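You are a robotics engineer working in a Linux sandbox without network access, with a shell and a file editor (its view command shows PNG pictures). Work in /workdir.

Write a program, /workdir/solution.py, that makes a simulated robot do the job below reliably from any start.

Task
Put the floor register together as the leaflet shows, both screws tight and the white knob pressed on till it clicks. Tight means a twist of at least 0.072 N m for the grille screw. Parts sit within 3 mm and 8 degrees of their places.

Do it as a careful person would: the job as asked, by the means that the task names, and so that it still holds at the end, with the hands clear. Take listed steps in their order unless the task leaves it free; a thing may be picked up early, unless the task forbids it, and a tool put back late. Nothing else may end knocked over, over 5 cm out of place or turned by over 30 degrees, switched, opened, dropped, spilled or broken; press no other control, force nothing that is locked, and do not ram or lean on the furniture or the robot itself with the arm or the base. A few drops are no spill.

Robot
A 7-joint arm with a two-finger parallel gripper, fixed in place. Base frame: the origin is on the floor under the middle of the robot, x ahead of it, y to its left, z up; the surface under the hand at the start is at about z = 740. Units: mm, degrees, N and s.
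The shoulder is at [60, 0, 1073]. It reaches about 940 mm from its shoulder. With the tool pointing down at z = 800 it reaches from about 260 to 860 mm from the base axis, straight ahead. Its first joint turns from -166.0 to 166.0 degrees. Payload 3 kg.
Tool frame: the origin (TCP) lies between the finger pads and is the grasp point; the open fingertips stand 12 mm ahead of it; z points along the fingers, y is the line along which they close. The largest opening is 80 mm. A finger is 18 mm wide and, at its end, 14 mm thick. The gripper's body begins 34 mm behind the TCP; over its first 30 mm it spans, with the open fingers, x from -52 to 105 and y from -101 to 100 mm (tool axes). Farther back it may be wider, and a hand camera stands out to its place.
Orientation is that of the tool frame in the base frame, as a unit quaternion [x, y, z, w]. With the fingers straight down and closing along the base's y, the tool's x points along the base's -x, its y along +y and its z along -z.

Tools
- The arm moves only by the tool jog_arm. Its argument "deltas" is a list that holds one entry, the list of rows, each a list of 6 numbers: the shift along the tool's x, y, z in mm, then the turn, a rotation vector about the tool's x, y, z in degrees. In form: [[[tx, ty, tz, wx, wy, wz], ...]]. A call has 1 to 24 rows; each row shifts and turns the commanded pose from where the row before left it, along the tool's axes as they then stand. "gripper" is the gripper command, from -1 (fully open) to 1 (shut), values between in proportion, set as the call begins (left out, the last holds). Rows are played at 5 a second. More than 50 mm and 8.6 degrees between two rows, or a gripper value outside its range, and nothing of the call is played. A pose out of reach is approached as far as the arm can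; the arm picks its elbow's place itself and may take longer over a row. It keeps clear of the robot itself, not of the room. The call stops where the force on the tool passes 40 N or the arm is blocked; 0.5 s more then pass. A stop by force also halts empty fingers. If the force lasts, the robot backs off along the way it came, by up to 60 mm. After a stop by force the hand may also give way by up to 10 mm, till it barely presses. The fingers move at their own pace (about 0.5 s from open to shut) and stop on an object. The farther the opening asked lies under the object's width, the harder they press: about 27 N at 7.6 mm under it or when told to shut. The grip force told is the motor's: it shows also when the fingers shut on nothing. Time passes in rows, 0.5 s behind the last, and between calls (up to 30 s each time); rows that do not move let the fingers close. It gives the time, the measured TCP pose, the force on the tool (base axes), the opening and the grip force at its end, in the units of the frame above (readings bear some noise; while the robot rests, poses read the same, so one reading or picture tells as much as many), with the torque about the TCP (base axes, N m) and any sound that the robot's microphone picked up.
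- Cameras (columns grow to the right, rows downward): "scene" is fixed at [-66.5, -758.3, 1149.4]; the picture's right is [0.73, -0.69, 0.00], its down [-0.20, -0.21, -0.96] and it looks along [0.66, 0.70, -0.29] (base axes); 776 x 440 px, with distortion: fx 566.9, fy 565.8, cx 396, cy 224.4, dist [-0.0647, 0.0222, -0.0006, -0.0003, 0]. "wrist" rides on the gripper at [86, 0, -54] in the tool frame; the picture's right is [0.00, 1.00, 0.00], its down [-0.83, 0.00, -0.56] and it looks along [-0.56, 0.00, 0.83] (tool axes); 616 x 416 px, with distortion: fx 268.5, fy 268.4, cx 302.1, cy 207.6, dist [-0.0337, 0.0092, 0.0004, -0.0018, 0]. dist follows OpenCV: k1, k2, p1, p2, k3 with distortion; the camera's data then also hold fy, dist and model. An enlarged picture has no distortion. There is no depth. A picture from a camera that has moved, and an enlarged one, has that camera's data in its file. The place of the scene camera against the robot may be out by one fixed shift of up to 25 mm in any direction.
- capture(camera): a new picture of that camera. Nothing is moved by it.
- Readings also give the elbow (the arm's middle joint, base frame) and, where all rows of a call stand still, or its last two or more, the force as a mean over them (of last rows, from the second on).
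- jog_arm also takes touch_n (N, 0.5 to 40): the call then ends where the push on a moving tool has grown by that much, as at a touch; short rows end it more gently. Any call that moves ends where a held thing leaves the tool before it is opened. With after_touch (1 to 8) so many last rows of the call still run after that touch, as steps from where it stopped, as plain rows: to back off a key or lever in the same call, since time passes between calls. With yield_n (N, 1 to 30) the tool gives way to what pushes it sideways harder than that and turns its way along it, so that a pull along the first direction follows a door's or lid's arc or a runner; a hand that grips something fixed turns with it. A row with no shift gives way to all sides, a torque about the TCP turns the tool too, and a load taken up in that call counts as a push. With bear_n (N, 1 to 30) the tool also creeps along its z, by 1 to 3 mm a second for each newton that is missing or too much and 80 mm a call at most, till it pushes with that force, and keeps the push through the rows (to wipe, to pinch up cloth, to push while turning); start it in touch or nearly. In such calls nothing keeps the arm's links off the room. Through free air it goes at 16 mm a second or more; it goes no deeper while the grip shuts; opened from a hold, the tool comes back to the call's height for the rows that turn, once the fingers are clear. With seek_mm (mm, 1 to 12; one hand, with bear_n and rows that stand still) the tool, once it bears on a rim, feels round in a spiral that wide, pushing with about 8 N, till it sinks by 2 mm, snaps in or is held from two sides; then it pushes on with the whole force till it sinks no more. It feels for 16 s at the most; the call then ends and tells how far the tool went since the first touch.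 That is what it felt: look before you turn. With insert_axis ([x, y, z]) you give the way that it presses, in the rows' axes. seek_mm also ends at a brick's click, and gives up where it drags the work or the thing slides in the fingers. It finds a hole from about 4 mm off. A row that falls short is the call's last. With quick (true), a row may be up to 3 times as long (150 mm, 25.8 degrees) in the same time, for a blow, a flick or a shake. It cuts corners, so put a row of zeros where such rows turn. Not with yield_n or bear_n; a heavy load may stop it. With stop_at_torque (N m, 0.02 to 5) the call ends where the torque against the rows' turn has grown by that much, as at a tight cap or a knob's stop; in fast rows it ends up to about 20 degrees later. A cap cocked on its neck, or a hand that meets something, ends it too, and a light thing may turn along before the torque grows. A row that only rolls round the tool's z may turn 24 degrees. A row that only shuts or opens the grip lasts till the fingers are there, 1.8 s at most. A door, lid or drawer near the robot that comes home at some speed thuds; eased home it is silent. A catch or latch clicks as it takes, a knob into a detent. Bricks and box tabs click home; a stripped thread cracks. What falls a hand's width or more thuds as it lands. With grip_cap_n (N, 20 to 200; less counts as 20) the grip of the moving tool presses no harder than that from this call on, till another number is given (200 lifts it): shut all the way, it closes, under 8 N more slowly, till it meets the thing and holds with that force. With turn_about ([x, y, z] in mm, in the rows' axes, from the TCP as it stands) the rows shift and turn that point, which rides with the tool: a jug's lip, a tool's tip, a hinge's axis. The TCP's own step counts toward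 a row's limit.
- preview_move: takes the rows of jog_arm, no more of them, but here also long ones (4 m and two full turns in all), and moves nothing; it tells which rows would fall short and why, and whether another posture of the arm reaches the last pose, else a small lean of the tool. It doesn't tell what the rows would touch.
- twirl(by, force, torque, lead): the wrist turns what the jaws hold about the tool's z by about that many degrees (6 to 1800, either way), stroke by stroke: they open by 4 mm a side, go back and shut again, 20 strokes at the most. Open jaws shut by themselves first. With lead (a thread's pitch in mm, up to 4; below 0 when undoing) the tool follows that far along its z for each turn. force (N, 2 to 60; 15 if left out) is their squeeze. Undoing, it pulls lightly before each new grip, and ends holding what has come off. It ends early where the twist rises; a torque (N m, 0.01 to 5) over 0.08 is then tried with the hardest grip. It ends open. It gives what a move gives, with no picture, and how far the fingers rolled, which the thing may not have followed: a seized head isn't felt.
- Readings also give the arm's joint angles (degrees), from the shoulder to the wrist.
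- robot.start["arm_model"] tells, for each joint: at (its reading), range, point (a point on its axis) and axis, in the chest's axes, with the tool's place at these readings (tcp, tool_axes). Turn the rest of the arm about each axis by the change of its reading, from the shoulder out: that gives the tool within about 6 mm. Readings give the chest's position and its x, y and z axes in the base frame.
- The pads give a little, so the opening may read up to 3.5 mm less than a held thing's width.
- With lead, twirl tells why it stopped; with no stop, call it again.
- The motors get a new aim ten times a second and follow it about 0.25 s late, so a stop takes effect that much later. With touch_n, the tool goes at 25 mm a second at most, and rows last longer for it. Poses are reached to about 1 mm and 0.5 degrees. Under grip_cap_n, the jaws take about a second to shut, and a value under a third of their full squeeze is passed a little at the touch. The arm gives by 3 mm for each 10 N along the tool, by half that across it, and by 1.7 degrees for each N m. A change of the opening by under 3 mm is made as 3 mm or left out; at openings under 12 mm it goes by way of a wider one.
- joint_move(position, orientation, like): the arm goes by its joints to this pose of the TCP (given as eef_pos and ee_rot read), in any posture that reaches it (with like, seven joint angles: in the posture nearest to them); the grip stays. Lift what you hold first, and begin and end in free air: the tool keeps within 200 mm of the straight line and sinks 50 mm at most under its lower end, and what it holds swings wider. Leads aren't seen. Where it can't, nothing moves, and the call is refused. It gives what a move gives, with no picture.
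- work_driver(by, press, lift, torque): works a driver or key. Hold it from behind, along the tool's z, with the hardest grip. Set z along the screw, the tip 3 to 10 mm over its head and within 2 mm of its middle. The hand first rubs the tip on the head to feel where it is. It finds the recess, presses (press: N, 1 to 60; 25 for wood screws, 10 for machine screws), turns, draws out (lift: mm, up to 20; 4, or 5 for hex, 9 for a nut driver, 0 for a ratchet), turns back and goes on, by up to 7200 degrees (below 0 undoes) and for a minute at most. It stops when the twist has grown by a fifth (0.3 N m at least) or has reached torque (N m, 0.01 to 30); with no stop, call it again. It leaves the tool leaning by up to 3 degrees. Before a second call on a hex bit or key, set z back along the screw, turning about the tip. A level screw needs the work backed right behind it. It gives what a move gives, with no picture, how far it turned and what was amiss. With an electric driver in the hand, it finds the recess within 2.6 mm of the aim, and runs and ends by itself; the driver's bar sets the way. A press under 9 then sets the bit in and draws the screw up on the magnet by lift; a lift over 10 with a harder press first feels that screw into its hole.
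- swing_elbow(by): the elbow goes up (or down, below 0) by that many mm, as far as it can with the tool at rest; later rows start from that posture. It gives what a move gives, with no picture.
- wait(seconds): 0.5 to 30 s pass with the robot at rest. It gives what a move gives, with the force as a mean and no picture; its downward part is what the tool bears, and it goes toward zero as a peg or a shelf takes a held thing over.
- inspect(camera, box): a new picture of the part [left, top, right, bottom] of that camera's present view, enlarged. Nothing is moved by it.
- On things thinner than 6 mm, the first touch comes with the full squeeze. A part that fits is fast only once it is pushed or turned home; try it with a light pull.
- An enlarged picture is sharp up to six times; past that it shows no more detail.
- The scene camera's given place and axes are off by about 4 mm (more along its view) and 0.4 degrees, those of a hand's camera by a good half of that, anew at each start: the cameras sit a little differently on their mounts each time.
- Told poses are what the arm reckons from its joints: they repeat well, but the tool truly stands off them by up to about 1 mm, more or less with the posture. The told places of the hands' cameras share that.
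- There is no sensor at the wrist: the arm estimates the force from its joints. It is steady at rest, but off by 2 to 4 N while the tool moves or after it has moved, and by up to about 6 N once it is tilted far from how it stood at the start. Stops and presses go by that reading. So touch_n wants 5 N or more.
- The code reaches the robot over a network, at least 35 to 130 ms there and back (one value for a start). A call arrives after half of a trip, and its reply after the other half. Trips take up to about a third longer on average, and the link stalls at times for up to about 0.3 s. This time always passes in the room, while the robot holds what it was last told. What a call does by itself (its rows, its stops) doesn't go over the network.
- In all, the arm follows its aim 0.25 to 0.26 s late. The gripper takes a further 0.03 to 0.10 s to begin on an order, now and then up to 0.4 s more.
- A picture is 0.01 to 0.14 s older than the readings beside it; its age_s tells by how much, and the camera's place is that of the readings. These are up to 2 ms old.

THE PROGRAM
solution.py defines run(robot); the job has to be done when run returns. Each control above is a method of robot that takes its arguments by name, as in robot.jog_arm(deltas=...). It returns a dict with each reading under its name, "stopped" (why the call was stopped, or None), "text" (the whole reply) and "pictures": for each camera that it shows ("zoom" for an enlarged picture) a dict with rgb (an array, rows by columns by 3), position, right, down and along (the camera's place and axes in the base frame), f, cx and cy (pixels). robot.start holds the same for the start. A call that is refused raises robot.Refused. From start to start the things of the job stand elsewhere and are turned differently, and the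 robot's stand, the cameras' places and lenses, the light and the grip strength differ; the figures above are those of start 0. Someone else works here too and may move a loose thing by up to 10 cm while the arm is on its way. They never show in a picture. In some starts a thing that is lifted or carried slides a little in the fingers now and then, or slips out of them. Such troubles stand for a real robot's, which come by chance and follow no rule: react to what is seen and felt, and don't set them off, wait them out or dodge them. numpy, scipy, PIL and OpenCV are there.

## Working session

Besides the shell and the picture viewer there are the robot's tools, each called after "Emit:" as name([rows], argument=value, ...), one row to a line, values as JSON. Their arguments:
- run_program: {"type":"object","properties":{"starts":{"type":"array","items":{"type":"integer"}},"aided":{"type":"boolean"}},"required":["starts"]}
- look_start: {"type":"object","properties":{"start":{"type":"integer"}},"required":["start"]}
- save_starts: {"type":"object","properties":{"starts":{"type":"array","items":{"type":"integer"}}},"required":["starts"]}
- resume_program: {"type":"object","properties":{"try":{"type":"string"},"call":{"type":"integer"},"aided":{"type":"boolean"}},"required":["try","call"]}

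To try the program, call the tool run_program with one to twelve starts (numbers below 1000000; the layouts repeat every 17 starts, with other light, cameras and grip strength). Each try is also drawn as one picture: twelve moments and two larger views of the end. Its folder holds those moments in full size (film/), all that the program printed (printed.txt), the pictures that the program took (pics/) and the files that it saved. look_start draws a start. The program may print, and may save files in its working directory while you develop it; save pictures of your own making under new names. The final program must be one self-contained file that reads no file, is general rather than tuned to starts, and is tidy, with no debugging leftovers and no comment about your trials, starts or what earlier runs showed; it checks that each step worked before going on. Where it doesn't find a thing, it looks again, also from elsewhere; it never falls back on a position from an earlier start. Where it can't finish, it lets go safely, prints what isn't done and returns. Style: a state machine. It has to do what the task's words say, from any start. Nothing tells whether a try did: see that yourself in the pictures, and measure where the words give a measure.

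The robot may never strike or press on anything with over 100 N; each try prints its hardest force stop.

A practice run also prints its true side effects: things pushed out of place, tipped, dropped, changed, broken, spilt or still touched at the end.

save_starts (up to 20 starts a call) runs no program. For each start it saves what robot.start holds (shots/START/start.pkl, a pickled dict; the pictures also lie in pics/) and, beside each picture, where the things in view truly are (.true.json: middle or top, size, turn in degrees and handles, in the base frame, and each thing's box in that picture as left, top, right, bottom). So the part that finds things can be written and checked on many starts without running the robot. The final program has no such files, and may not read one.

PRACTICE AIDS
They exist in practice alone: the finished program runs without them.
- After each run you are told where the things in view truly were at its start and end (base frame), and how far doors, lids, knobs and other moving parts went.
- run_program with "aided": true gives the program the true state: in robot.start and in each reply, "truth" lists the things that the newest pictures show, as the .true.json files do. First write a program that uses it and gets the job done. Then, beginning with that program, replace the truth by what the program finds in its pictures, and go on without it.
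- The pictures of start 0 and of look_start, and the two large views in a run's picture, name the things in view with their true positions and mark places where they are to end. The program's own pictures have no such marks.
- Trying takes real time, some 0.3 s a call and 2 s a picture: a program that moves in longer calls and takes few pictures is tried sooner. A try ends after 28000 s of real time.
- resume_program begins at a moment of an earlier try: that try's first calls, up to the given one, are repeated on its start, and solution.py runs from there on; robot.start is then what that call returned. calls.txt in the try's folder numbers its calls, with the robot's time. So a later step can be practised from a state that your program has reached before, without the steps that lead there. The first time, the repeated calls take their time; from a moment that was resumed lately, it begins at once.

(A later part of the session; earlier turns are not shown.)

```bash
cd /workdir; cat dev/p5_steps.py dev/p6_screws.py
```

```text
# ---------------------------------------------------------------- the job

SLOTS = [-126.0 + 42 * k for k in range(7)]
HOLES = [-163.0, 163.0]
LEDGE, BAR_LEVEL, GRILLE_LEVEL, PLATE, KNOB_LEVEL, STEM_TOP = 12.0, 19.0, 50.0, 61.0, 63.0, 72.0
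HEAD_HEIGHT, KNOB_HEIGHT = 4.0, 18.0
HOLE_TO_END = 14.4
THREAD_PITCH, THREAD_LENGTH = 0.8, 5.0
TIGHT = 0.15
MOST_SLANT = 4.0
MOST_VISITS = 9


class Job(Hands):
    """A state machine: each step does one thing, checks it and names the next step.

    A step that names none leaves the choice to next_task.
    """

    def __init__(self, robot):
        super().__init__(robot)
        self.frame, self.grille = None, None
        self.fitted = {}
        self.empty_holes = list(HOLES)
        self.loose_heads = {}
        self.driver_home = None
        self.done = set()

    def wanted(self):
        counts = {"grille": 1, "tie bar": 1, "driver": 1, "louver": len(self.empty_slots()),
                  "knob": 1, "block": 1}
        return {kind: 0 if kind in self.done else count for kind, count in counts.items()}

    def empty_slots(self):
        return [x for x in SLOTS if x not in self.fitted]

    def in_frame(self, x, z):
        return nudged(self.frame, [x, 0, z, 0, 0, 0])

    # -- the frame

    def find_frame(self):
        arm, camera = self.arm, self.camera
        arm.go(raised(arm.aim, max(0, 400 - arm.height)), gripper=-1.0)
        for azimuth in (0, 40, -40, 80, -80):
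            area = flat_pose(*(turn_z(azimuth) @ [500, 0, 0])[:2], azimuth)
            arm.go(camera.vantage(area[:3, 3], 560, azimuth, 85))
            picture = camera.take()
            plan = Plan([picture], raised(area, 50), (380, 600), 3)
            for pose, _ in plan.search(FRAME_WALLS, range(0, 180, 3), 14, 80, 3, 0.2):
                fit = fit_shape(FRAME, [picture], pose, FLAT, 12, slack=2)
                if fit.score > 0.55 and self.measure_frame(fit.pose, picture):
                    return self.look_round
        raise Trouble("the frame is not in sight")

    def measure_frame(self, pose, overview):
        arm, camera = self.arm, self.camera
        if pose[:2, 1] @ pose[:2, 3] < 0:
            pose = nudged(pose, [0, 0, 0, 0, 0, 180])
        wood = overview.project(apply(pose, skin(box(450, (-250, 100), 0), 15)))
        camera.tint = [float(np.median(sample(hue, wood[overview.shows(wood)])))
                       for hue in overview.hues()]
        above = camera.vantage(apply(pose, [0, 0, RIM_HEIGHT]), 300, yaw_of(pose) + 90, 88)
        for x, y in ((0, 0), (-380, -150), (380, -150), (-300, -250), (300, -250)):
            if not self.calibrated:
                arm.go(shifted(above, pose[:3, :3] @ [x, y, 0]))
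                self.calibrated = camera.calibrate()
        arm.go(above)
        picture = self.close_up(FRAME, pose, 12)
        fit = fit_shape(FRAME, [picture], pose, (8, 8, 3, 0, 0, 8), 10, slack=0.8)
        if fit.score < 0.7:
            return False
        pose = raised(fit.pose, TABLE - fit.pose[2, 3])
        self.bench = Bench(pose)
        self.frame = max((pose, nudged(pose, [0, 0, 0, 0, 0, 180])),
                         key=lambda frame: self.post_glint(picture, frame))
        self.bench.add("frame", self.frame)
        return True

    @staticmethod
    def post_glint(picture, frame):
        """How bright the posts' tops are, were the frame to face this way."""
        tops = [[x - 17 + side + across, y, 27.5] for x in SLOTS for side in (-6.8, 6.8)
                for y in (-48.5, 48.5) for across in (-0.7, 0, 0.7)]
        return -sample(picture.tone("dark"), picture.project(apply(frame, tops))).mean()

    def look_round(self):
        self.survey()
        if any(len(self.bench.all(kind)) < count for kind, count in self.wanted().items()
               if kind != "block"):
            self.survey()
        for bar in self.bench.all("tie bar"):
            self.note_stand(bar)

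    # -- louvers

    def plan_louver(self, louver):
        """(cost, grasp, opening): a grip across the fork that also reaches an empty slot."""
        offers = []
        for side, tilt in itertools.product((0, 180), (0, -10, 8)):
            seated = make_pose([0, 0, 18], hand_down(side, tilt))
            strain = min(self.arm.strain(self.in_frame(x, LEDGE) @ seated) for x in self.empty_slots())
            for height, roll in ((18, 0), (23, 0), (23, 4), (23, -4), (23, 9), (23, -9)):
                hold = make_pose([0, 0, height], hand_down(side, tilt, roll))
                cost = abs(tilt) / 4 + abs(roll) / 2 + (height - 18) / 2 + 6 * strain ** 2
                if strain < 1.15:
                    offers.append((cost, louver.pose @ hold, 32))
        return self.cheapest(offers, [louver])

    def take_louver(self):
        louvers = self.need("louver")
        plans = [(self.plan_louver(louver), louver) for louver in louvers]
        plans = [(plan, louver) for plan, louver in plans if plan]
        if not plans:
            raise self.lose(self.chance.choice(louvers), "no louver lies handy")
        (_, grasp, _), louver = max(plans, key=lambda pair: self.arm.strain(
            self.in_frame(0, LEDGE) @ inverse(pair[1].pose) @ pair[0][1]) - 0.02 * pair[0][0])
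        hold = inverse(louver.pose) @ grasp
        self.travel(raised(grasp, 65), width=32)
        self.refit(louver, LOUVER, [self.close_up(LOUVER, louver.pose, 12)])
        self.take_hold(louver, louver.pose @ hold, (9, 14))
        self.centre_hold()
        self.arm.rise(25)
        return self.seat_louver

    def refit_frame(self, picture, hiders):
        """The frame as this posture of the arm sees it; only its sides are seen well."""
        fit = fit_shape(FRAME, [picture], self.frame, (0, 2, 2, 0.0, 0.3, 0.2), 3, hiders, 0.6)
        return nudged(self.frame, offset(self.frame, fit.pose) * [0, 1, 0, 0, 0, 1] * (fit.score > 0.5))

    def seat_louver(self):
        arm = self.arm
        slot = min(self.empty_slots(), key=lambda x: arm.strain(self.hand_for(self.in_frame(x, LEDGE))))
        self.travel(self.hand_for(self.in_frame(slot, RIM_HEIGHT + 25)))
        for _ in range(4):
            arm.go(self.hand_for(self.in_frame(slot, RIM_HEIGHT + 7)), step=10)
            picture = self.camera.take(apply(self.in_frame(slot, RIM_HEIGHT), box(40, 66, (0, 15))))
            self.check_hold(ROD, picture, (3, 0.5, 3, 2, 0, 0.3), least=0.6)
            frame = self.refit_frame(picture, LOUVER.placed(arm.pose @ self.held.pose))
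            seat = nudged(frame, [slot, 0, LEDGE, 0, 0, 0])
            arm.settle(self.hand_for(raised(seat, RIM_HEIGHT - LEDGE + 3)), (1.5, 0.4, 1.5))
            if not arm.feel(-(RIM_HEIGHT - LEDGE - 3) * UP, 10, step=3):
                arm.feel(-9 * UP)
            if (arm.pose @ self.held.pose)[2, 3] < seat[2, 3] + 1.8:
                break
        else:
            raise Trouble("the louver does not go down into its notches")
        self.let_go(26, 60)
        if not self.louver_seated(slot, self.close_up(LOUVER, seat, 10)):
            raise Trouble("the louver is not seen in its notches")
        self.note_fitted("louver", self.in_frame(slot, LEDGE))

    def louver_seated(self, slot, picture):
        seat = self.in_frame(slot, LEDGE)
        fit = fit_shape(LOUVER, [picture], seat, (4, 1, 0, 0, 0, 4), 5)
        miss = offset(seat, fit.pose)
        return fit.score > 0.35 and abs(miss[0]) < 3.5 and abs(miss[5]) < 3

    def check_louvers(self):
        picture = self.view(self.in_frame(0, LEDGE)[:3, 3], 290, yaw_of(self.bench.pose) + 90, 88, 175, 80)
        for slot in SLOTS:
            if not (self.louver_seated(slot, picture) or self.louver_seated(
                    slot, self.view(self.in_frame(slot, LEDGE)[:3, 3], 200, None, 88, 80, 60))):
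                self.bench.forget(self.fitted[slot])
                self.stray = Thing("louver", self.fitted.pop(slot).pose)
                raise Trouble("a louver does not lie in its notches")
        return self.take_bar

    # -- tie bar

    def note_stand(self, bar):
        """A bar that is off the table sits in its stand."""
        if bar.place[2] > TABLE + 2.5:
            self.bench.forget(*self.bench.all("stand"))
            self.bench.add("stand", raised(bar.pose, TABLE - bar.place[2]))

    def plan_bar(self, bar):
        offers = []
        for end, tilt in itertools.product((0, 180), (0, -10)):
            hold = make_pose([0, 0, 37], hand_down(end, tilt))
            strain = min(self.arm.strain(self.bar_seat(way) @ hold) for way in (0, 180))
            offers.append((abs(tilt) / 4 + 6 * strain ** 2, bar.pose @ hold, 26, hold))
        return self.cheapest(offers, [bar])

    def take_bar(self):
        bar = self.need("tie bar")[0]
        facing = heading(bar.place)
        side = facing + wrap(yaw_of(bar.pose) + 90 - facing, 180)
        pictures = [self.view(apply(bar.pose, BAR.middle), 250, side, 55, span=160)]
        self.refit(bar, BAR, pictures, (8, 8, 0, 0, 0, 8))
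        plan = self.plan_bar(bar)
        if plan is None:
            raise self.lose(bar, "the tie bar does not stand handy")
        _, grasp, width, hold = plan
        self.travel(raised(grasp, 60), width)
        pictures.append(self.camera.take(apply(bar.pose, box(100, 25, (0, 54)))))
        self.refit(bar, BAR, pictures, (3, 3, 1.5, 3, 0.5, 2), 4)
        self.note_stand(bar)
        self.take_hold(bar, bar.pose @ hold, (1.5, 6))
        self.centre_hold((0, 0, 37))
        self.arm.rise(25, step=4)
        return self.seat_bar

    def bar_seat(self, way, frame=None):
        return nudged(self.frame if frame is None else frame, [0, 0, BAR_LEVEL, 0, 0, way])

    def seat_bar(self):
        arm = self.arm
        way = min((0, 180), key=lambda way: arm.strain(self.hand_for(self.bar_seat(way))))
        self.travel(self.hand_for(raised(self.bar_seat(way), 60)))
        for along in (0, 1.5, -1.5, 3, -3):
            arm.go(self.hand_for(raised(self.bar_seat(way), 22)), step=8)
            picture = self.camera.take()
            self.check_hold(BAR, picture, (0, 0.5, 0, 0.3, 0, 1))
            frame = self.refit_frame(picture, [])
            seat = nudged(self.bar_seat(way, frame), [along, 0, 0, 0, 0, 0])
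            arm.settle(self.hand_for(raised(seat, 17)), (0.6, 0.5, 1.5))
            arm.feel(-20 * UP, 10)
            if (arm.pose @ self.held.pose)[2, 3] < seat[2, 3] + 1.8:
                break
        else:
            raise Trouble("the tie bar does not go down onto the pins")
        self.let_go(24, 60)
        self.note_fitted("tie bar", self.bar_seat(0))

    def check_bar(self):
        seat = self.bar_seat(0)
        for aside, elevation in ((90, 50), (110, 60)):
            picture = self.view(apply(seat, BAR.middle), 230, yaw_of(self.bench.pose) + aside, elevation, 160)
            fit = fit_shape(BAR_BACK, [picture], seat, (4, 0.8, 4, 0, 2, 0.5), 5)
            miss = offset(seat, fit.pose)
            if fit.score > 0.4 and abs(miss[0]) < 3 and abs(miss[2]) < 3.5 and abs(miss[4]) < 1.6:
                return self.clear_screws
        self.done.remove("tie bar")
        raise self.lose(self.bench.all("tie bar")[0], "the tie bar does not sit on the pins")


    # -- loose screws

    def locate_screw(self, place):
        """Looks at a brass speck from two sides; gives its pose if it is a screw."""
        pictures, rays = [], []
        for side, elevation in ((-35, 82), (45, 55)):
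            try:
                picture = self.view(place, 165, heading(place) + side, elevation, span=34, width=40)
            except OutOfReach:
                return None
            pixel = picture.speck("brass", place, 25, (40, 260))
            if pixel is None:
                return None
            pictures.append(picture)
            rays.append((picture.eye, picture.ray(pixel)))
            place = picture.on_level(pixel, place[2])
        middle = meeting(rays, place)
        for picture, (eye, ray) in zip(pictures, rays):
            picture.pose = shifted(picture.pose, middle - eye - ((middle - eye) @ ray) * ray)
        guesses = [nudged(make_pose(middle, turn_z(yaw) @ turn([0, pitch, 0])), [-6.5, 0, 0, 0, 0, 0])
                   for pitch in range(-81, 90, 18) for yaw in range(0, 360, 15)]
        guesses.sort(key=lambda pose: -sum(
            sample(p.tone("brass"), p.project(apply(pose, SCREW.corners * 0.9))).mean() for p in pictures))
        best = best_fit(fit_shape(SCREW, pictures, guess, (3, 3, 3, 0, 25, 25), 3, slack=0.5)
                        for guess in guesses[:4])
        return best.pose if best.score > 0.5 else None

    def find_screws(self, count):
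        bench = self.bench
        for again in (False, True):
            for x, y in self.lookouts(again) if len(bench.all("screw")) < count else ():
                tiles = [self.snap(bench.at(x, y + along), 230) for along in (-140, 70)]
                hiders = [solid for thing in bench.things for solid in thing.solids(3)[:2]
                          if thing.kind in ("frame", "leaflet", "driver", "louver", "screw", "head")]
                plan = Plan(tiles, nudged(bench.pose, [np.clip(x, -340, 330), -15, 6, 0, 0, 0]),
                            (220, 250), 1, hiders)
                for pose, _ in plan.search(SCREW, range(0, 360, 30), 5, (25, 25), 3, 0.3):
                    screw = self.locate_screw(apply(pose, [6.5, 0, 6]))
                    if screw is not None and all(
                            thing.distance(screw[None, :3, 3]) > 2 for thing in bench.all("screw")):
                        bench.add("screw", screw)
                    if len(bench.all("screw")) >= count:
                        return

    def screw_grip(self, point, yaw, tilt, aside):
        """The hand with its fingertips down on the surface under the point, beside it."""
        rot = hand_down(yaw, tilt)
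        hand = make_pose(point - rot @ [aside, 0, 8.5], rot)
        return raised(hand, self.bench.level_under(point) - apply(hand, fingertips(0)[0])[:, 2].min())

    def pinch(self, screw, grip, widths, aside=0.0):
        """From above the grip: down till the fingertips touch, aside as far as is free, and shut."""
        arm = self.arm
        arm.go(raised(grip, arm.aim[2, 3] - grip[2, 3]), step=15)
        touched = arm.feel((grip[2, 3] + 14 - arm.aim[2, 3]) * UP, 10, step=5)
        if not touched:
            arm.settle(raised(grip, 14), (0.6, 0.6, 0.8), 3)
            arm.feel(-16.5 * UP, 6)
        if arm.pose[2, 3] > grip[2, 3] + 2.5:
            arm.rise(40)
            self.bench.forget(screw)
            raise Trouble("something is in the way of the screw")
        if aside:
            arm.rise(1.5)
            arm.feel(aside * unit(grip[:3, 0] * [1, 1, 0]), 5, step=1)
            arm.feel(-2.5 * UP, 5, step=1)
        self.shut_on(screw, widths)

    def plan_shift(self, screw):
        """(cost, grip, opening, aside): any grip on a screw, best across its head."""
        axis, offers = screw.pose[:3, 0], []
        for yaw in np.r_[heading(axis) + np.arange(0, 360, 15), yaw_of(self.frame) + np.arange(0, 360, 90)]:
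            along = abs(hand_down(yaw)[:, 1] @ axis)
            point = screw.place + 8 * min(1, 1.5 * along) * axis
            awkward = 8 * along if along < 0.3 else 3 if along > 0.97 else 6
            for tilt, aside in itertools.product((0, 12, -12, 24, -24), (0, 5, -5, 9, -9)):
                cost = (awkward + abs(tilt) / (2 if tilt * aside < 0 else 8) + abs(aside) / 3
                        + self.chance.uniform(0, 1.5))
                offers.append((cost, self.screw_grip(point, yaw, tilt, aside), 18 + 12 * along, aside))
        return self.cheapest(offers, [screw], 1.5, spare=6)

    def shift_screw(self, screw, plan):
        """Lays a screw where it can be taken for its hole."""
        _, grip, width, aside = plan
        self.travel(raised(grip, 45), width)
        self.pinch(screw, grip, (3.5, 22), aside)
        if self.arm.width < 12:
            self.centre_hold()
        self.arm.rise(20, step=5)
        self.put_down(self.screw_bed()).pose[2, 3] = TABLE + 4.2

    def screw_bed(self):
        """A pose for the held screw, lying free on the table with room for the leaning hand."""
        hold, offers = self.held.pose, []
        tilt = min((0, -20, 15, -40), key=lambda t: abs((hand_down(0, t) @ hold[:3, 0])[2] + 0.15) + abs(t) / 150)
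        points = np.r_[apply(hold, SCREW.corners), fingertips(0)[0]]
        for spot in self.free_spots():
            for yaw in heading(spot) + np.arange(-90, 181, 45):
                rot = hand_down(yaw, tilt)
                hand = make_pose(spot - rot @ hold[:3, 3], rot)
                hand = raised(hand, TABLE - apply(hand, points)[:, 2].min())
                cost = np.linalg.norm(spot - self.arm.pose[:3, 3]) / 60 + 6 * self.arm.strain(hand)
                offers.append((cost, self.leaning_grip(hand @ hold, -30), 18, hand @ hold))
        plan = self.cheapest(offers, least_room=10, spare=12)
        if plan is None:
            raise Trouble("no free place for the screw")
        return plan[3]

    def leaning_grip(self, screw_pose, tilt):
        """A grip on a lying screw's head that lets its shank stand out beyond the fingertips."""
        return self.screw_grip(screw_pose[:3, 3], yaw_of(screw_pose) + 180, tilt, tilt / 12)

    def clear_screws(self):
        """Moves aside any screw that would ride on the grille or be roofed over by it."""
        self.find_screws(len(self.empty_holes))
        grille, frame = self.need("grille")[0], self.bench.all("frame")[0]
        for screw in self.bench.all("screw"):
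            riding = grille.distance(screw.place[None]) < 12 and screw.place[2] > TABLE + 9
            plan = (riding or frame.distance(screw.place[None]) < 45) and self.plan_shift(screw)
            if plan:
                self.shift_screw(screw, plan)
                return self.clear_screws
        return self.take_grille

    # -- grille

    def take_grille(self):
        arm, bench = self.arm, self.bench
        grille = self.need("grille")[0]
        side = heading(grille.place) + wrap(yaw_of(grille.pose) + 90 - heading(grille.place), 180)
        picture = self.view(apply(grille.pose, GRILLE.middle), 260, side, 85, span=195, width=60)
        self.refit(grille, GRILLE_RIM, [picture], (8, 8, 1.5, 0, 0, 8))
        offers = []
        for end in (0, 180):
            for roll in (0, 3, -3, 6, -6, 9, -9, 13, -13):
                hold = make_pose([0, 0, 16], hand_down(end, 0, roll))
                strain = min(arm.strain(self.grille_seat(way) @ hold) for way in (0, 180))
                offers.append((abs(roll) / 2 + 6 * strain ** 2, grille.pose @ hold, 34, hold))
        plan = self.cheapest(offers, [grille])
        if plan is None:
            raise Trouble("the grille cannot be gripped")
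        _, grasp, width, hold = plan
        self.travel(raised(grasp, 60), width)
        self.refit(grille, GRILLE, [self.camera.take()], (2, 2, 1, 0, 0, 0.5), 4, 0.4)
        self.take_hold(grille, grille.pose @ hold, (18, 25))
        self.centre_hold()
        arm.rise(30, step=3)
        return self.seat_grille

    def grille_seat(self, way):
        return nudged(self.frame, [0, 0, GRILLE_LEVEL, 0, 0, way])

    def seat_grille(self):
        arm = self.arm
        seat = min(map(self.grille_seat, (0, 180)), key=lambda seat: arm.strain(self.hand_for(seat)))
        self.travel(self.hand_for(raised(seat, 45)))
        for x, y in ((0, 0), (0, 1), (0, -1), (1.5, 0), (-1.5, 0)):
            arm.go(self.hand_for(raised(seat, 28)), step=8)
            self.check_hold(GRILLE, self.camera.take(), (3, 0.7, 3, 4, 4, 1), 8, 0.4)
            arm.settle(self.hand_for(nudged(seat, [x, y, 10, 0, 0, 0])), (0.6, 0.5, 1.5))
            arm.feel(-14 * UP, 10)
            if (arm.pose @ self.held.pose)[2, 3] < seat[2, 3] + 1.8:
                break
        else:
            raise Trouble("the grille does not go down into the frame")
        self.let_go(34, 60)
        return self.check_grille

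    def check_grille(self):
        seat = self.grille_seat(0)
        for elevation in (88, 70):
            picture = self.view(apply(seat, GRILLE.middle), 300, yaw_of(self.bench.pose) + 90, elevation, 195, 60)
            fit = fit_shape(GRILLE_RIM, [picture], seat, (3, 3, 1, 0, 0, 2), 5, slack=0.8)
            miss = offset(seat, fit.pose)
            if fit.score > 0.5 and np.abs(miss).max() < 3:
                self.grille = nudged(seat, miss * [1, 1, 0, 0, 0, 1])
                self.bench.add("grille", self.grille)
                self.done.add("grille")
                return self.take_screw
        raise Trouble("the grille does not sit on the frame")

    # -- screws into their holes

    def hole(self, x, height=0.0):
        return apply(self.grille, [x, 0, PLATE - GRILLE_LEVEL + height])

    def take_screw(self):
        arm, bench = self.arm, self.bench
        self.find_screws(1)
        if not bench.all("screw"):
            raise Trouble("no screw in sight")
        screw = bench.all("screw")[0]
        bench.forget(screw)
        pose = self.locate_screw(apply(screw.pose, [6.5, 0, 0]))
        if pose is None:
            raise Trouble("the screw is not where it was")
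        screw = bench.add("screw", pose)
        plan = None
        if pose[2, 3] < TABLE + 8 and abs(pose[2, 0] + 0.15) < 0.25:
            screw.pose = nudged(flat_pose(*pose[:2, 3], yaw_of(pose)), SCREW_LIE)
            plan = self.cheapest([(0.1 * (35 + tilt), self.leaning_grip(screw.pose, tilt), 18, tilt)
                                  for tilt in (-35, -28, -20)], [screw], 3, spare=6)
        if plan is None or arm.strain(plan[1]) > 0.85:
            plan = self.plan_shift(screw)
            if plan is None:
                bench.forget(screw)
                raise Trouble("a screw lies where the fingers cannot reach it")
            self.shift_screw(screw, plan)
            return self.take_screw
        _, grip, width, tilt = plan
        self.travel(raised(grip, 35), width=26)
        self.refit(screw, SCREW, [self.snap(screw.place, 26)], (4, 4, 0, 0, 0, 10), 4, 0.45)
        screw.pose = nudged(flat_pose(*screw.place[:2], yaw_of(screw.pose)), SCREW_LIE)
        arm.grip(width)
        self.pinch(screw, self.leaning_grip(screw.pose, tilt), (6, 10))
        self.centre_hold()
        arm.rise(20, step=5)
        return self.insert_screw

    def nearest(self, holes):
        return min(holes, key=lambda x: np.linalg.norm(self.hole(x) - self.arm.pose[:3, 3]))

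    def find_hole(self, x, picture):
        fit = best_fit(fit_shape(HOLE, [picture], make_pose(self.hole(x + along)), (3, 3, 0, 0, 0, 0), 3)
                       for along in (0, 2.5, -2.5))
        if fit.score < 0.6:
            raise Trouble("the screw's hole is not in sight")
        return fit.pose[:3, 3]

    def swing_screw(self, x, outward):
        """Brushes the shank against the grille's end until the screw hangs plumb."""
        arm, yaw = self.arm, heading(outward)
        rot = hand_down(yaw)
        start, low, end = (make_pose(self.hole(x, height) + away * outward - rot @ self.held.place, rot)
                           for away, height in ((36, 4.6), (20, 4.6), (HOLE_TO_END - 1.3, 14)))
        self.travel(raised(start, 22))
        arm.settle(start, (1, 1, 0.6), touch_n=12)
        arm.go(low, end, step=2, touch_n=18)
        self.swivelled(0)
        self.tip_is_at(self.find_hole(x, self.snap(self.hole(x), 18)) + HOLE_TO_END * outward, outward)
        arm.go(shifted(arm.aim, 2 * outward), shifted(arm.aim, 2 * outward + 14 * UP), step=4)

    def insert_screw(self):
        arm, x = self.arm, self.nearest(self.empty_holes)
        outward = np.sign(x) * self.grille[:3, 0]
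        self.swing_screw(x, outward)
        yaw, mouth, spread = heading(outward), self.hole(x), (2.5, 0.7, 0.3, 0, 8, 2)
        for miss in (0, 0, 1, -1, 2, -2):
            arm.go(self.upright(mouth + 9 * UP, yaw), step=5)
            picture = self.snap(mouth + 8 * UP, 26)
            self.check_hold(SCREW, picture, spread, 4, 0.78, TIPS["screw"])
            mouth = self.find_hole(x, picture)
            arm.settle(self.upright(mouth + 2.5 * UP + miss * outward, yaw), (0.4, 0.4, 1))
            touched = arm.feel(-17 * UP, 5, step=1)
            depth = mouth[2] - self.tip()[2]
            log("depth", depth, self.tip() - mouth)
            if not touched:
                raise Trouble("the screw does not reach its thread")
            if depth > 9:
                break
            if depth < 2.5:
                self.tip_is_at(mouth, UP)
                spread = (0.3, 0.7, 2.5, 0, 8, 2)
        else:
            raise Trouble("the screw does not go into its hole")
        self.let_go(18, 30)
        self.empty_holes.remove(x)
        self.loose_heads[x] = mouth + (HEAD_HEIGHT + THREAD_LENGTH) * UP
        return self.run_in_screw

    def measure_head(self, x):
        """Notes the top of the head of the screw in this hole; tells whether there is one."""
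        mouth = np.r_[self.loose_heads[x][:2], TABLE + PLATE]
        for aside in (0, 60):
            picture = self.view(mouth + 6 * UP, 130, heading(mouth) + aside, 45, span=26, width=30)
            fit = best_fit(fit_shape(HEAD, [picture], make_pose(mouth + height * UP, turn([0, 90, 0])),
                                     (3, 0.5, 0.5, 0, 0, 0), 3) for height in (2, 4.5, 7))
            if fit.score > 0.76:
                self.loose_heads[x] = fit.pose[:3, 3] + 2 * UP
                return True
        return False

    def twirl_screw(self, top, turns):
        """Twirls the head whose top is there, with the fingertips just clear of the grille."""
        arm = self.arm
        hand = make_pose([*top[:2], TABLE + PLATE + TIP_REACH], hand_down(heading(top) + 45))
        self.travel(raised(hand, 30), width=24)
        arm.settle(raised(hand, 14), (0.5, 0.5, 1))
        arm.feel(-17 * UP, 6)
        if arm.pose[2, 3] < hand[2, 3] + 2.5:
            arm.rise(1.2)
            left = 360 * turns
            while left > 150:
                before = arm.reply["time_s"]
                arm.do("twirl", by=min(left, 1800), force=15)
                left -= arm.reply.get("fingers rolled", left)
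                if arm.reply["time_s"] < before + 50 or arm.reply["stopped"]:
                    break
        arm.rise(30)
        arm.unwind()

    def run_in_screw(self):
        """Turns the screw in with the fingers until its head is about down."""
        x = self.nearest(self.loose_heads)
        for _ in range(3):
            proud = self.loose_heads[x][2] - self.hole(x, HEAD_HEIGHT)[2]
            if proud < 1.2:
                break
            self.twirl_screw(self.loose_heads[x], proud / THREAD_PITCH)
            if not self.measure_head(x):
                self.empty_holes.append(x)
                del self.loose_heads[x]
                return self.take_screw
        self.bench.add("head", make_pose(self.hole(x)))
        return self.take_screw if self.empty_holes else self.take_driver
```

```bash
cd /workdir; cat dev/p7_driver.py dev/p9_run.py dev/build.py dev/debug.py
```

```text
    # -- tightening

    def plan_driver(self, driver):
        """(cost, grasp, opening): a grip on the handle with the hand leaning toward the tip."""
        grasps = [(tilt, make_pose(apply(driver.pose, [4, 0, 0]), hand_down(yaw_of(driver.pose) + 180, tilt)))
                  for tilt in (-40, -32, -24, -12)]
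        return self.cheapest([(0.3 * (40 + tilt) + (50 - width) / 6, grasp, width) for tilt, grasp in grasps
                              for width in (50, 42) if self.arm.strain(grasp) < 0.9], [driver])

    def take_driver(self):
        driver = self.need("driver")[0]
        picture = self.view(apply(driver.pose, DRIVER.middle), 230, span=125, width=50)
        self.refit(driver, DRIVER_CAPS, [picture])
        if self.driver_home is None:
            self.driver_home = driver.pose
        plan = self.plan_driver(driver)
        if plan is None:
            raise self.lose(driver, "the driver does not lie handy")
        _, grasp, width = plan
        self.travel(raised(grasp, 60), width)
        self.take_hold(driver, grasp, (28, 36))
        self.centre_hold()
        self.arm.rise(30, step=5)
        return self.align_driver

    def driver_tip(self):
        return apply(self.held.pose, [TIPS["driver"], 0, 0])

    def over(self, point, yaw):
        """The upright hand with the driver's tip at the point."""
        return make_pose(point - hand_down(yaw) @ self.driver_tip(), hand_down(yaw))

    def touch_table(self, hand):
        self.travel(raised(hand, 25))
        if not self.arm.feel(-40 * UP, 5):
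            raise Trouble("the driver does not meet the table")

    def align_driver(self):
        """Props the tip on the table and turns the hand until the driver lines up with it."""
        arm = self.arm
        offers = []
        for spot in self.free_spots():
            edge = max(0, box_gaps(TABLE_TOP, apply(inverse(self.bench.pose), spot)) + 240)
            for aside in (45, 60, 90, 120, -60, -90):
                yaw = heading(spot) + aside
                cost = (np.linalg.norm(spot - arm.pose[:3, 3]) / 150 + abs(aside - 70) / 90 + edge / 40
                        + 6 * arm.strain(self.over(spot, yaw)) + self.chance.uniform(0, 0.5))
                offers.append((cost, self.propped(spot, yaw, 20, 20 + self.slant()), 34, spot, yaw))
        plan = self.cheapest(offers, least_room=20)
        if plan is None:
            raise Trouble("no free place to prop the driver")
        spot, yaw = plan[3:]
        for _ in range(4):
            slant = self.slant()
            if abs(slant) > MOST_SLANT:
                lean = math.copysign(20, slant)
                self.touch_table(self.propped(spot, yaw, lean, lean + slant))
                arm.go(make_pose(arm.aim[:3, 3], hand_down(yaw, lean * 0.93)), turn_step=3)
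                self.swivelled(0)
                arm.rise(25, step=5)
            self.touch_table(self.over(spot, yaw))
            self.tip_is_at(spot, UP)
            arm.rise(45)
            self.measure_bit()
            if abs(self.slant()) <= MOST_SLANT:
                return self.tighten_screw
        raise Trouble("the driver does not line up with the fingers")

    def measure_bit(self):
        """Finds the driver's tip against the table; the handle stays between the pads."""
        hand, length = self.arm.pose, self.driver_tip()[2]
        picture = self.snap(apply(hand, [0, 0, length]), 52)
        fit = best_fit(fit_shape(BIT, [picture], hand @ make_pose([x, 0, length], turn([0, -90, 0])),
                                 (0, 1.5, 1, 0, 0, 0), 1.5, slack=0.3) for x in np.arange(-27, 28, 1.5))
        if fit.score < 0.5:
            raise Trouble("the driver's tip is not in sight")
        tip = apply(inverse(hand), fit.pose[:3, 3])
        self.held.pose = make_pose(tip - TIPS["driver"] * unit(tip), turn([0, -90, 0]) @ turn_onto(
            [1, 0, 0], turn([0, 90, 0]) @ tip))
        log("bit", tip, self.driver_tip(), self.slant())

    def tighten_screw(self):
        arm, x = self.arm, self.nearest(self.loose_heads)
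        top = self.loose_heads[x]
        plan = self.cheapest([(abs(aside - 70) / 30, self.over(top, heading(top) + aside), 34,
                               heading(top) + aside) for aside in range(-30, 151, 20)], least_room=10)
        if plan is None:
            raise Trouble("no room for the driver at the screw")
        yaw = plan[3]
        self.travel(self.over(top + 28 * UP, yaw))
        fit = fit_shape(HEAD, [self.snap(top, 22)], make_pose(top - 2 * UP, turn([0, 90, 0])),
                        (0, 3, 3, 0, 0, 0), 4, DRIVER.placed(arm.pose @ self.held.pose))
        if fit.score < 0.6:
            print(f"tighten_screw: {self.miss_screw(x)}")
        elif self.drive(x, fit.pose[:3, 3] + 2 * UP, yaw):
            del self.loose_heads[x]
        return self.align_driver if self.loose_heads else self.return_driver

    def drive(self, x, top, yaw):
        """Works the driver on the head whose top is there; tells whether the screw is tight."""
        arm = self.arm
        arm.settle(self.over(top + 11 * UP, yaw), (0.6, 0.5, 1.5), touch_n=10)
        arm.feel(-16 * UP, 5)
        log("touch over top", self.tip() - top)
        tight = False
        if abs(self.tip()[2] - top[2] + 1.5) < 3.5:
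            arm.settle(self.over(top + 6 * UP, yaw), (0.6, 0.5, 1.5))
            arm.do("work_driver", by=1800, press=10, lift=4, torque=TIGHT)
            log("tip height", self.tip() - self.hole(x))
            seated = self.hole(x, HEAD_HEIGHT)[2]
            tight = "twist" in str(arm.reply["stopped"]) and self.tip()[2] < seated + 1
            sunk = arm.reply.get("turned", 0) / 360 * THREAD_PITCH
            self.loose_heads[x][2] = max(top[2] - sunk, seated)
        arm.rise(25, step=5)
        arm.unwind()
        return tight

    def lay_driver(self):
        """Props the tip where it lay, and swings the handle down onto the table."""
        arm = self.arm
        tip, yaw = apply(self.home, [TIPS["driver"], 0, 0]), yaw_of(self.home) + 180
        tip[2] = TABLE
        slant = self.slant()
        self.touch_table(self.propped(tip, yaw, -40 - slant, -40))
        arm.go(*[self.propped(tip, yaw, lean, -40)
                 for lean in np.linspace(-40 - slant, -80, 12)], touch_n=25)
        self.swivelled(40)
        arm.feel(-20 * UP, 12)
        self.let_go(44, 60)

    def return_driver(self):
        self.lay_driver()
        picture = self.view(apply(self.home, DRIVER.middle), 230, span=125, width=50)
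        fit = fit_shape(DRIVER_CAPS, [picture], self.home, FLAT, 10)
        if fit.score > 0.55 and self.at_home(fit.pose):
            self.bench.add("driver", fit.pose)
            self.stray = None

    def at_home(self, driver_pose):
        home = driver_pose if self.driver_home is None else self.driver_home
        return (np.linalg.norm(apply(driver_pose, DRIVER.middle) - apply(home, DRIVER.middle)) < 25
                and angle_between(driver_pose[:3, 0], home[:3, 0]) < 15)

    # -- knob

    def plan_knob(self, knob):
        return self.cheapest([(abs(aside - 20) / 60, make_pose(knob.place + 16 * UP, hand_down(
            heading(knob.place) + aside)), 36) for aside in range(-90, 181, 15)], [knob])

    def take_knob(self):
        knob = self.need("knob")[0]
        plan = self.plan_knob(knob)
        if plan is None:
            raise self.lose(knob, "the knob does not stand handy")
        self.travel(raised(plan[1], 65), width=36)
        self.refit(knob, KNOB, [self.close_up(KNOB, knob.pose, 14)], (8, 8, 0, 0, 0, 0), least=0.45)
        self.take_hold(knob, make_pose(knob.place + 16 * UP, plan[1][:3, :3]), (16, 22))
        self.held.pose = make_pose(self.held.pose[:3, 3] * [1, 0, 1], np.diag([-1.0, 1.0, -1.0]))
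        self.arm.rise(25)
        return self.set_knob_on

    def set_knob_on(self):
        arm, stem, spread = self.arm, self.bar_seat(0), (0.7, 0.5, 2.5, 0, 1, 0)
        yaw = min((yaw_of(stem) + aside for aside in (0, 180)),
                  key=lambda yaw: arm.strain(make_pose(stem[:3, 3], hand_down(yaw))))
        self.travel(self.hand_for(flat_pose(*stem[:2, 3], yaw, TABLE + 100)))
        for miss in (0, 0, 1.5, -1.5, 3, -3):
            arm.go(self.hand_for(flat_pose(*stem[:2, 3], yaw, TABLE + 92)), step=6)
            picture = self.snap(apply(stem, [0, 0, 68]), 36)
            self.check_hold(KNOB_FOOT, picture, spread, 4, 0.55)
            fit = fit_shape(STEM, [picture], self.bar_seat(0), (1.5, 1, 0, 0, 0, 0), 4)
            if fit.score > 0.4:
                stem = fit.pose
            place = apply(stem, [miss, 0, STEM_TOP - BAR_LEVEL])
            arm.settle(self.hand_for(flat_pose(*place[:2], yaw, place[2] + 5)), (0.5, 0.5, 1))
            arm.feel(-15 * UP, 8, step=1)
            log("knob", self.tip() - place)
            if self.tip()[2] < place[2] - 4:
                break
            self.tip_is_at(place, UP)
            spread = (2.5, 0.5, 0.3, 0, 1, 0)
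        else:
            raise Trouble("the knob does not go onto the stem")
        self.let_go(36, 30)
        return self.press_knob

    def press_knob(self):
        """Presses the knob home with the shut fingertips, harder each time, until it clicks."""
        arm, place = self.arm, self.stray.place
        home = make_pose([*place[:2], TABLE + KNOB_LEVEL + KNOB_HEIGHT + TIP_REACH],
                         hand_down(heading(place) + wrap(yaw_of(self.frame) - heading(place) - 45, 180) + 45))
        self.travel(raised(home, 30), width=0)
        for force, step in ((28, 1.2), (38, 1.2), (40, 3)):
            arm.settle(raised(home, 11), (0.7, 0.7, 1.5), touch_n=12)
            arm.feel(-28 * UP, force, step)
            arm.go(raised(home, 14), step=5)
            if any("snap" in sound for sound in arm.sounds):
                self.note_fitted("knob", flat_pose(*place[:2], 0, TABLE + KNOB_LEVEL))
                return
        raise Trouble("the knob does not click")

    def finish(self):
        """Takes the hand well clear of the register."""
        self.face(self.in_frame(0, PLATE)[:3, 3], 300, yaw_of(self.bench.pose) + 90, 60, 60)
        self.done.add("job")

    # -- things that fell, were moved or lie awkwardly

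    def note_fitted(self, kind, seat):
        self.stray = None
        if kind == "louver":
            self.fitted[round(offset(self.frame, seat)[0])] = self.bench.add("fitted louver", seat)
        else:
            self.bench.add(kind, seat)
            self.done.add(kind)

    def seat_of(self, thing):
        """The seat that a louver, the tie bar or the grille lies in, or None."""
        seats = {"louver": [self.in_frame(x, LEDGE) for x in self.empty_slots()],
                 "tie bar": [self.bar_seat(0), self.bar_seat(180)],
                 "grille": [self.grille_seat(0), self.grille_seat(180)]}.get(thing.kind, [])
        limits = {"louver": (3.5, 3.5, 4, 4, 14, 3), "tie bar": (2.8, 3, 2.8, 12, 1.2, 1.2),
                  "grille": (2.8, 2.8, 2.5, 1.5, 0.8, 1)}
        return next((seat for seat in seats
                     if np.all(np.abs(offset(seat, thing.pose)) < limits[thing.kind])), None)

    def lies_handy(self, thing):
        """Whether the thing's own step can take it as it lies; if so its pose is made level."""
        kind, pose = thing.kind, thing.pose
        level = pose[2, 3] if kind == "tie bar" and pose[2, 3] < TABLE + 8 else TABLE
        usual = nudged(flat_pose(*pose[:2, 3], yaw_of(pose), level),
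                       DRIVER_LIE if kind == "driver" else np.zeros(6))
        miss = np.abs(offset(usual, pose)[2:5])
        if np.any(miss > (3.5, 2.5, 1.2) if kind == "grille" else miss > (3.5, 8, 5)):
            return False
        thing.pose = usual
        if kind == "driver" and not self.loose_heads:
            return self.at_home(usual)
        plan = {"louver": self.plan_louver, "tie bar": self.plan_bar, "grille": self.plan_grille,
                "driver": self.plan_driver, "knob": self.plan_knob}[kind]
        return self.bench.all("frame")[0].distance(thing.place[None]) > 0 and plan(thing) is not None

    def find_stray(self):
        thing, kind = self.stray, self.stray.kind
        if kind == "screw" and self.grille is not None:
            for x in self.empty_holes:
                if np.linalg.norm((self.hole(x) - thing.place)[:2]) < 12:
                    top = self.measure_head(self.hole(x))
                    if top is not None:
                        return self.note_screw(x, top)
        pose = self.search(kind, thing.place)
        if pose is None:
            self.stray = None
            raise Trouble(f"the {kind} is nowhere in sight")
        thing.pose = pose
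        if self.seat_of(thing) is not None:
            return self.note_fitted(kind, self.seat_of(thing))
        if kind == "knob" and np.linalg.norm(offset(self.in_frame(0, KNOB_LEVEL + 3), pose)[:3] / [3.5, 3.5, 5]) < 1:
            return self.press_knob
        if kind != "screw" and not self.lies_handy(thing):
            return self.take_stray
        self.bench.add(kind, thing.pose)
        self.stray = None
        return None

    def take_stray(self):
        thing = self.stray
        plan = self.plan_rescue(thing)
        if plan is None:
            raise Trouble(f"the {thing.kind} lies where the fingers cannot reach it")
        _, hand, opening, thing.pose, grip = plan
        self.bench.things.append(thing)
        try:
            self.travel(raised(hand, 50), opening)
        finally:
            self.bench.forget(thing)
        grounded = apply(hand, np.concatenate(fingertips(opening)))[:, 2].min() < TABLE + 1
        self.pinch(thing, hand, (max(grip.width - 4.5, 0.4), grip.width + 3.5), sink=2.5 * grounded)
        self.centre_hold(grip.point, grip.across)
        self.arm.rise(25, step=4)
        return self.lay_stray

    def lay_stray(self):
        wishes, holds = [], [make_pose([0, 0, 18], hand_down(side)) for side in (0, 180)]
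        if self.held.kind == "driver":
            holds = [make_pose([4, 0, 16], hand_down(180, -40))]
            wishes = [] if self.at_home(self.home) else [self.driver_home]
        self.put_down(self.plan_bed(wishes, holds))

    # -- the state machine

    def next_task(self):
        """The step with which the empty hand goes on; None when nothing is left."""
        if self.bench is None:
            return self.find_frame
        for due, step in (
                (not self.bench.all("leaflet"), self.look_round),
                (self.stray, self.find_stray),
                (self.empty_slots(), self.take_louver),
                ("tie bar" not in self.done, self.check_louvers),
                ("grille" not in self.done, self.check_bar),
                (len(self.empty_holes) == len(HOLES), self.check_grille),
                (any(self.proud(x) > 3.6 for x in self.loose_heads), self.run_in_screw),
                (self.empty_holes, self.take_screw),
                (self.loose_heads, self.take_driver),
                ("knob" not in self.done, self.take_knob),
                ("job" not in self.done, self.finish)):
            if due:
                return step
        return None

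    def progress(self):
        return (len(self.fitted), len(self.done), len(self.empty_holes), len(self.loose_heads),
                self.stray.kind if self.stray else None)

    def undone(self):
        left = [f"{len(self.empty_slots())} louvers"] * bool(self.empty_slots())
        left += [f"the {kind}" for kind in ("tie bar", "grille", "knob") if kind not in self.done]
        left += [f"{len(self.empty_holes)} screws to put in"] * bool(self.empty_holes)
        left += [f"{len(self.loose_heads)} screws to tighten"] * bool(self.loose_heads)
        return left + ([f"the {self.stray.kind} to find or put in its place"] if self.stray else [])

    def put_back(self):
        if self.held.kind == "driver" and abs(self.slant()) < 60:
            self.lay_driver()
        elif self.held.kind == "screw":
            self.put_down(self.screw_bed())
        else:
            self.put_down(self.home)

    def recover(self, put_back):
        """Frees the hand after a setback, and notes whether it still holds its thing."""
        arm = self.arm
        for _ in range(3):
            try:
                arm.rest()
                arm.aim = arm.pose
                if self.held and not self.widths[0] < arm.width < self.widths[1]:
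                    self.held, self.stray = None, Thing(self.held.kind, arm.pose @ self.held.pose)
                if not self.held and arm.width > 2 and arm.reply["finger_force"] > 5:
                    arm.grip(arm.width + 12)
                if arm.height < 250:
                    arm.rise(25 if self.held else 50, step=6)
                if self.held and put_back:
                    self.put_back()
                return
            except (Trouble, self.robot.Refused) as trouble:
                print(f"recover: {trouble}")

    def work(self, step):
        """Runs the steps. After trouble a step with a thing in hand is tried once more."""
        visits = collections.Counter()
        while step:
            stage, carrying = (step.__name__, self.progress()), bool(self.held)
            visits[stage] += 1
            if visits[stage] > MOST_VISITS:
                self.recover(put_back=True)
                return
            try:
                step = step() or self.next_task()
            except (Trouble, self.robot.Refused) as trouble:
                print(f"{step.__name__}: {trouble}")
                self.recover(put_back=not carrying or visits[stage] % 2 == 0)
                if not self.held:
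                    step = self.next_task()
                elif not carrying:
                    step = self.lay_stray


def run(robot):
    job = Job(robot)
    job.work(job.find_frame)
    if job.undone():
        print("Not done:", ", ".join(job.undone()))
"""build.py final | dev [statefile [experiment.py]]"""
import glob,sys,base64
src=''.join(open(f).read() for f in sorted(glob.glob('/workdir/dev/p[0-9]_*.py')))
if sys.argv[1]=='dev':
    res=base64.b64encode(open(sys.argv[2],'rb').read()).decode() if len(sys.argv)>2 and sys.argv[2]!='-' else ''
    src+='\nSTEP_NAMES="find_frame look_round take_louver seat_louver check_louvers take_bar seat_bar check_bar clear_screws take_grille seat_grille check_grille take_screw insert_screw run_in_screw take_driver align_driver tighten_screw return_driver take_knob set_knob_on press_knob finish find_stray take_stray lay_stray".split()\nRESUME=%r\nFRESH=dict(driver_home=None,loose_heads={},slot=None)\n'%res+open('/workdir/dev/debug.py').read()
    if len(sys.argv)>3: src+='\n'+open(sys.argv[3]).read()
open('/workdir/solution.py','w').write(src); compile(src,'s','exec'); print(len(src.split('\n')),'lines')


# ======== dev only
import pickle, base64, time, sys, traceback
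np.set_printoptions(precision=2, suppress=True, linewidth=200)
DBG = dict(n=0, calls=0, t=0, truth={}, pics=0)
class Spy:
    def __init__(s, r): s.r = r; s.start = r.start; s.Refused = r.Refused
    def __getattr__(s, name):
        f = getattr(s.r, name)
        def call(**kw):
            r = f(**kw); DBG['calls'] += 1; DBG['t'] = r.get('time_s', DBG['t'])
            if name in ('capture', 'inspect'): DBG['pics'] += 1
            if r.get('truth'): DBG['truth'] = r['truth']
            if r.get('stopped') or r.get('heard') or name in ('twirl', 'work_driver'):
                log('   ', name, {k: v for k, v in kw.items() if k != 'deltas'}, '->', r.get('stopped'), r.get('heard') or '', np.array(r['eef_pos']), 'F', np.array(r['ft_force']), 'w', r['grip_width'], r['text'].split('time_s')[0][:400] + ' ... ' + ' | '.join(l for l in r['text'].split('\n')[1:] if l.split(':')[0] not in ('eef_pos', 'ee_rot', 'ft_force', 'grip_width', 'elbow', 'chest position', 'chest axes')) if name != 'jog_arm' else '')
            return r
        return call
LOG = open('log.txt', 'w')
def log(*a):
    print(f"[{DBG['calls']} {DBG['t']:.0f}s]", *a, file=LOG, flush=True)
_print = print
def print(*a, **k):
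    if 'file' in k: return _print(*a, **k)
    _print(*a); log('PRINT', *a)
_fit = fit_shape
PENDING = {}
def report_fit(who, f, shape, pictures, guess, hiders):
    name = next((k for k, v in globals().items() if v is shape), '?')
    DBG['n'] += 1
    log(f"  fit#{DBG['n']} {name} {who} d", offset(guess, f.pose), f'score {f.score:.2f} n {f.count} at', f.pose[:3, 3], f'{yaw_of(f.pose):.1f}')
    if who not in ('find', 'find_leaflet', '<listcomp>'):
        ims = []
        for p in pictures:
            im = np.clip(np.exp(p.logs) - 6, 0, 255); im = (255 * (im / 255) ** 0.7).astype(np.uint8)[:, :, ::-1].copy()
            for tone, pts, px, n in shape.outline(p, f.pose, list(hiders)):
                for q in px: im[int(round(q[1])), int(round(q[0]))] = (0, 255, 0)
            ims.append(cv2.resize(im[::-1, ::-1], (616, 416)) if abs(im.shape[0] - 416) > 3 else np.pad(im[::-1, ::-1], ((0, 4), (0, 4), (0, 0)))[:416, :616])
        cv2.imwrite(f"fit{DBG['n']:03d}_{name}.jpg", np.hstack(ims), [1, 92])
def fit_shape(shape, pictures, guess, spread, reach, hiders=(), slack=0.4):
    f = _fit(shape, pictures, guess, spread, reach, hiders, slack); who = sys._getframe(1).f_code.co_name
    if who in QUIET: PENDING[id(f)] = (f, shape, pictures, guess, hiders)
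    else: report_fit(who, f, shape, pictures, guess, hiders)
    return f
_best = best_fit
def best_fit(fits):
    fits = list(fits); f = _best(fits)
    if id(f) in PENDING: report_fit(sys._getframe(1).f_code.co_name + str([round(g.score, 2) for g in fits[:6]]), *PENDING[id(f)])
    PENDING.clear(); return f
QUIET = ('<genexpr>',)
_settle = Arm.settle
def settle(s, goal, *a, **k):
    c = DBG['calls']; _settle(s, goal, *a, **k); log('   settle', DBG['calls'] - c, 'miss', offset(s.pose, goal), 'aim', offset(s.pose, s.aim)[:3], 'j', np.array(s.reply['joint angles']).round())
Arm.settle = settle
_feel = Arm.feel
def feel(s, shift, *a, **k):
    r = _feel(s, shift, *a, **k); log('   feel', np.array(shift), r, 'h', round(s.height, 2), 'aim', offset(s.pose, s.aim)[:3], 'F', s.reply['ft_force']); return r
Arm.feel = feel
_grip = Arm.grip
def grip(s, w):
    r = _grip(s, w); log('   grip', w, '->', r, s.reply['finger_force']); return r
Arm.grip = grip
_check = Hands.check_hold
def check_hold(s, *a, **k):
    _check(s, *a, **k); log('   held', s.held.kind, s.held.pose[:3, 3], 'x', s.held.pose[:3, 0] * 57.3, 'y', s.held.pose[:3, 1] * 57.3)
Hands.check_hold = check_hold
_loc = Job.locate_screw
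def locate_screw(s, place):
    r = _loc(s, place); log('   locate', apply(inverse(s.bench.pose), place), '->', None if r is None else (apply(inverse(s.bench.pose), r[:3, 3]), r[:3, 0])); return r
Job.locate_screw = locate_screw
_survey = Hands.survey
def survey(s):
    _survey(s); log('SURVEY', [(t.kind, *apply(inverse(s.bench.pose), t.place)[:2].round().astype(int).tolist(), round(wrap(yaw_of(t.pose) - yaw_of(s.bench.pose)))) for t in s.bench.things[2:]])
Hands.survey = survey
def snapshot(job, name):
    cam = {k: v for k, v in vars(job.camera).items() if k not in ('robot', 'arm')}
    cam['shot'] = {k: (v if k != 'rgb' else v.shape) for k, v in cam['shot'].items()}
    st = {k: v for k, v in vars(job).items() if k not in ('robot', 'arm', 'camera', 'bench', 'held')}
    bench = job.bench and (job.bench.pose, [(t.kind, t.pose) for t in job.bench.things])
    held = job.held and (job.held.kind, job.held.pose)
    pickle.dump(dict(step=name, cam=cam, st=st, bench=bench, held=held, aim=job.arm.aim, shoulder=job.arm.shoulder, calls=DBG['calls']), open(f"state{DBG['calls']}.pkl", 'wb'))
def wrap_step(name):
    f = getattr(Job, name)
    def step(job):
        log('STEP', name); DBG['step'] = name; snapshot(job, name)
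        try: return f(job)
        except Trouble as e: log('TROUBLE', name, e); raise
    step.__name__ = name; setattr(Job, name, step)
for _n in STEP_NAMES:
    if hasattr(Job, _n): wrap_step(_n)
_run = run
def restore(robot, S):
    job = Job.__new__(Job); job.robot = robot
    job.arm = Arm.__new__(Arm); job.arm.robot = robot; job.arm.sounds = []; job.arm.take(robot.start); job.arm.aim = S['aim']; job.arm.shoulder = S['shoulder']; job.arm.wrist_range = (-209, 119)
    job.camera = Camera.__new__(Camera); vars(job.camera).update(S['cam'], robot=robot, arm=job.arm); job.camera.shot['rgb'] = np.zeros(job.camera.shot['rgb'], np.uint8)
    vars(job).update(FRESH); vars(job).update(S['st'])
    job.bench = Bench(S['bench'][0]); job.bench.things = [Thing(*t) for t in S['bench'][1]]; job.held = S['held'] and Thing(*S['held'])
    DBG['calls'] = S['calls']
    return job
def run(robot):
    robot = Spy(robot); t0 = time.time()
    try:
        if RESUME:
            S = pickle.loads(base64.b64decode(RESUME)); job = restore(robot, S)
            S['step'] = S['step'].replace('fit_', 'take_')
            if 'experiment' in globals(): experiment(job)
            else: job.work(getattr(job, S['step']))
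        else: _run(robot)
    except Exception:
        log(traceback.format_exc()); _print(traceback.format_exc()[-900:])
    _print(f"calls {DBG['calls']} pics {DBG['pics']} sim {DBG['t']:.0f}s real {time.time() - t0:.0f}s cpu {time.process_time():.0f}s")
_take = Camera.take
TAKES = []
def take(s, *a, **k):
    p = _take(s, *a, **k)
    TAKES.append(dict(call=DBG['calls'], pose=p.pose, tint=p.tint, hiders=p.hiders, hand=s.arm.pose, width=s.arm.width, mount=s.mount, who=sys._getframe(1).f_code.co_name, step=DBG.get('step')))
    pickle.dump(TAKES, open('takes.pkl', 'wb')); return p
Camera.take = take
```

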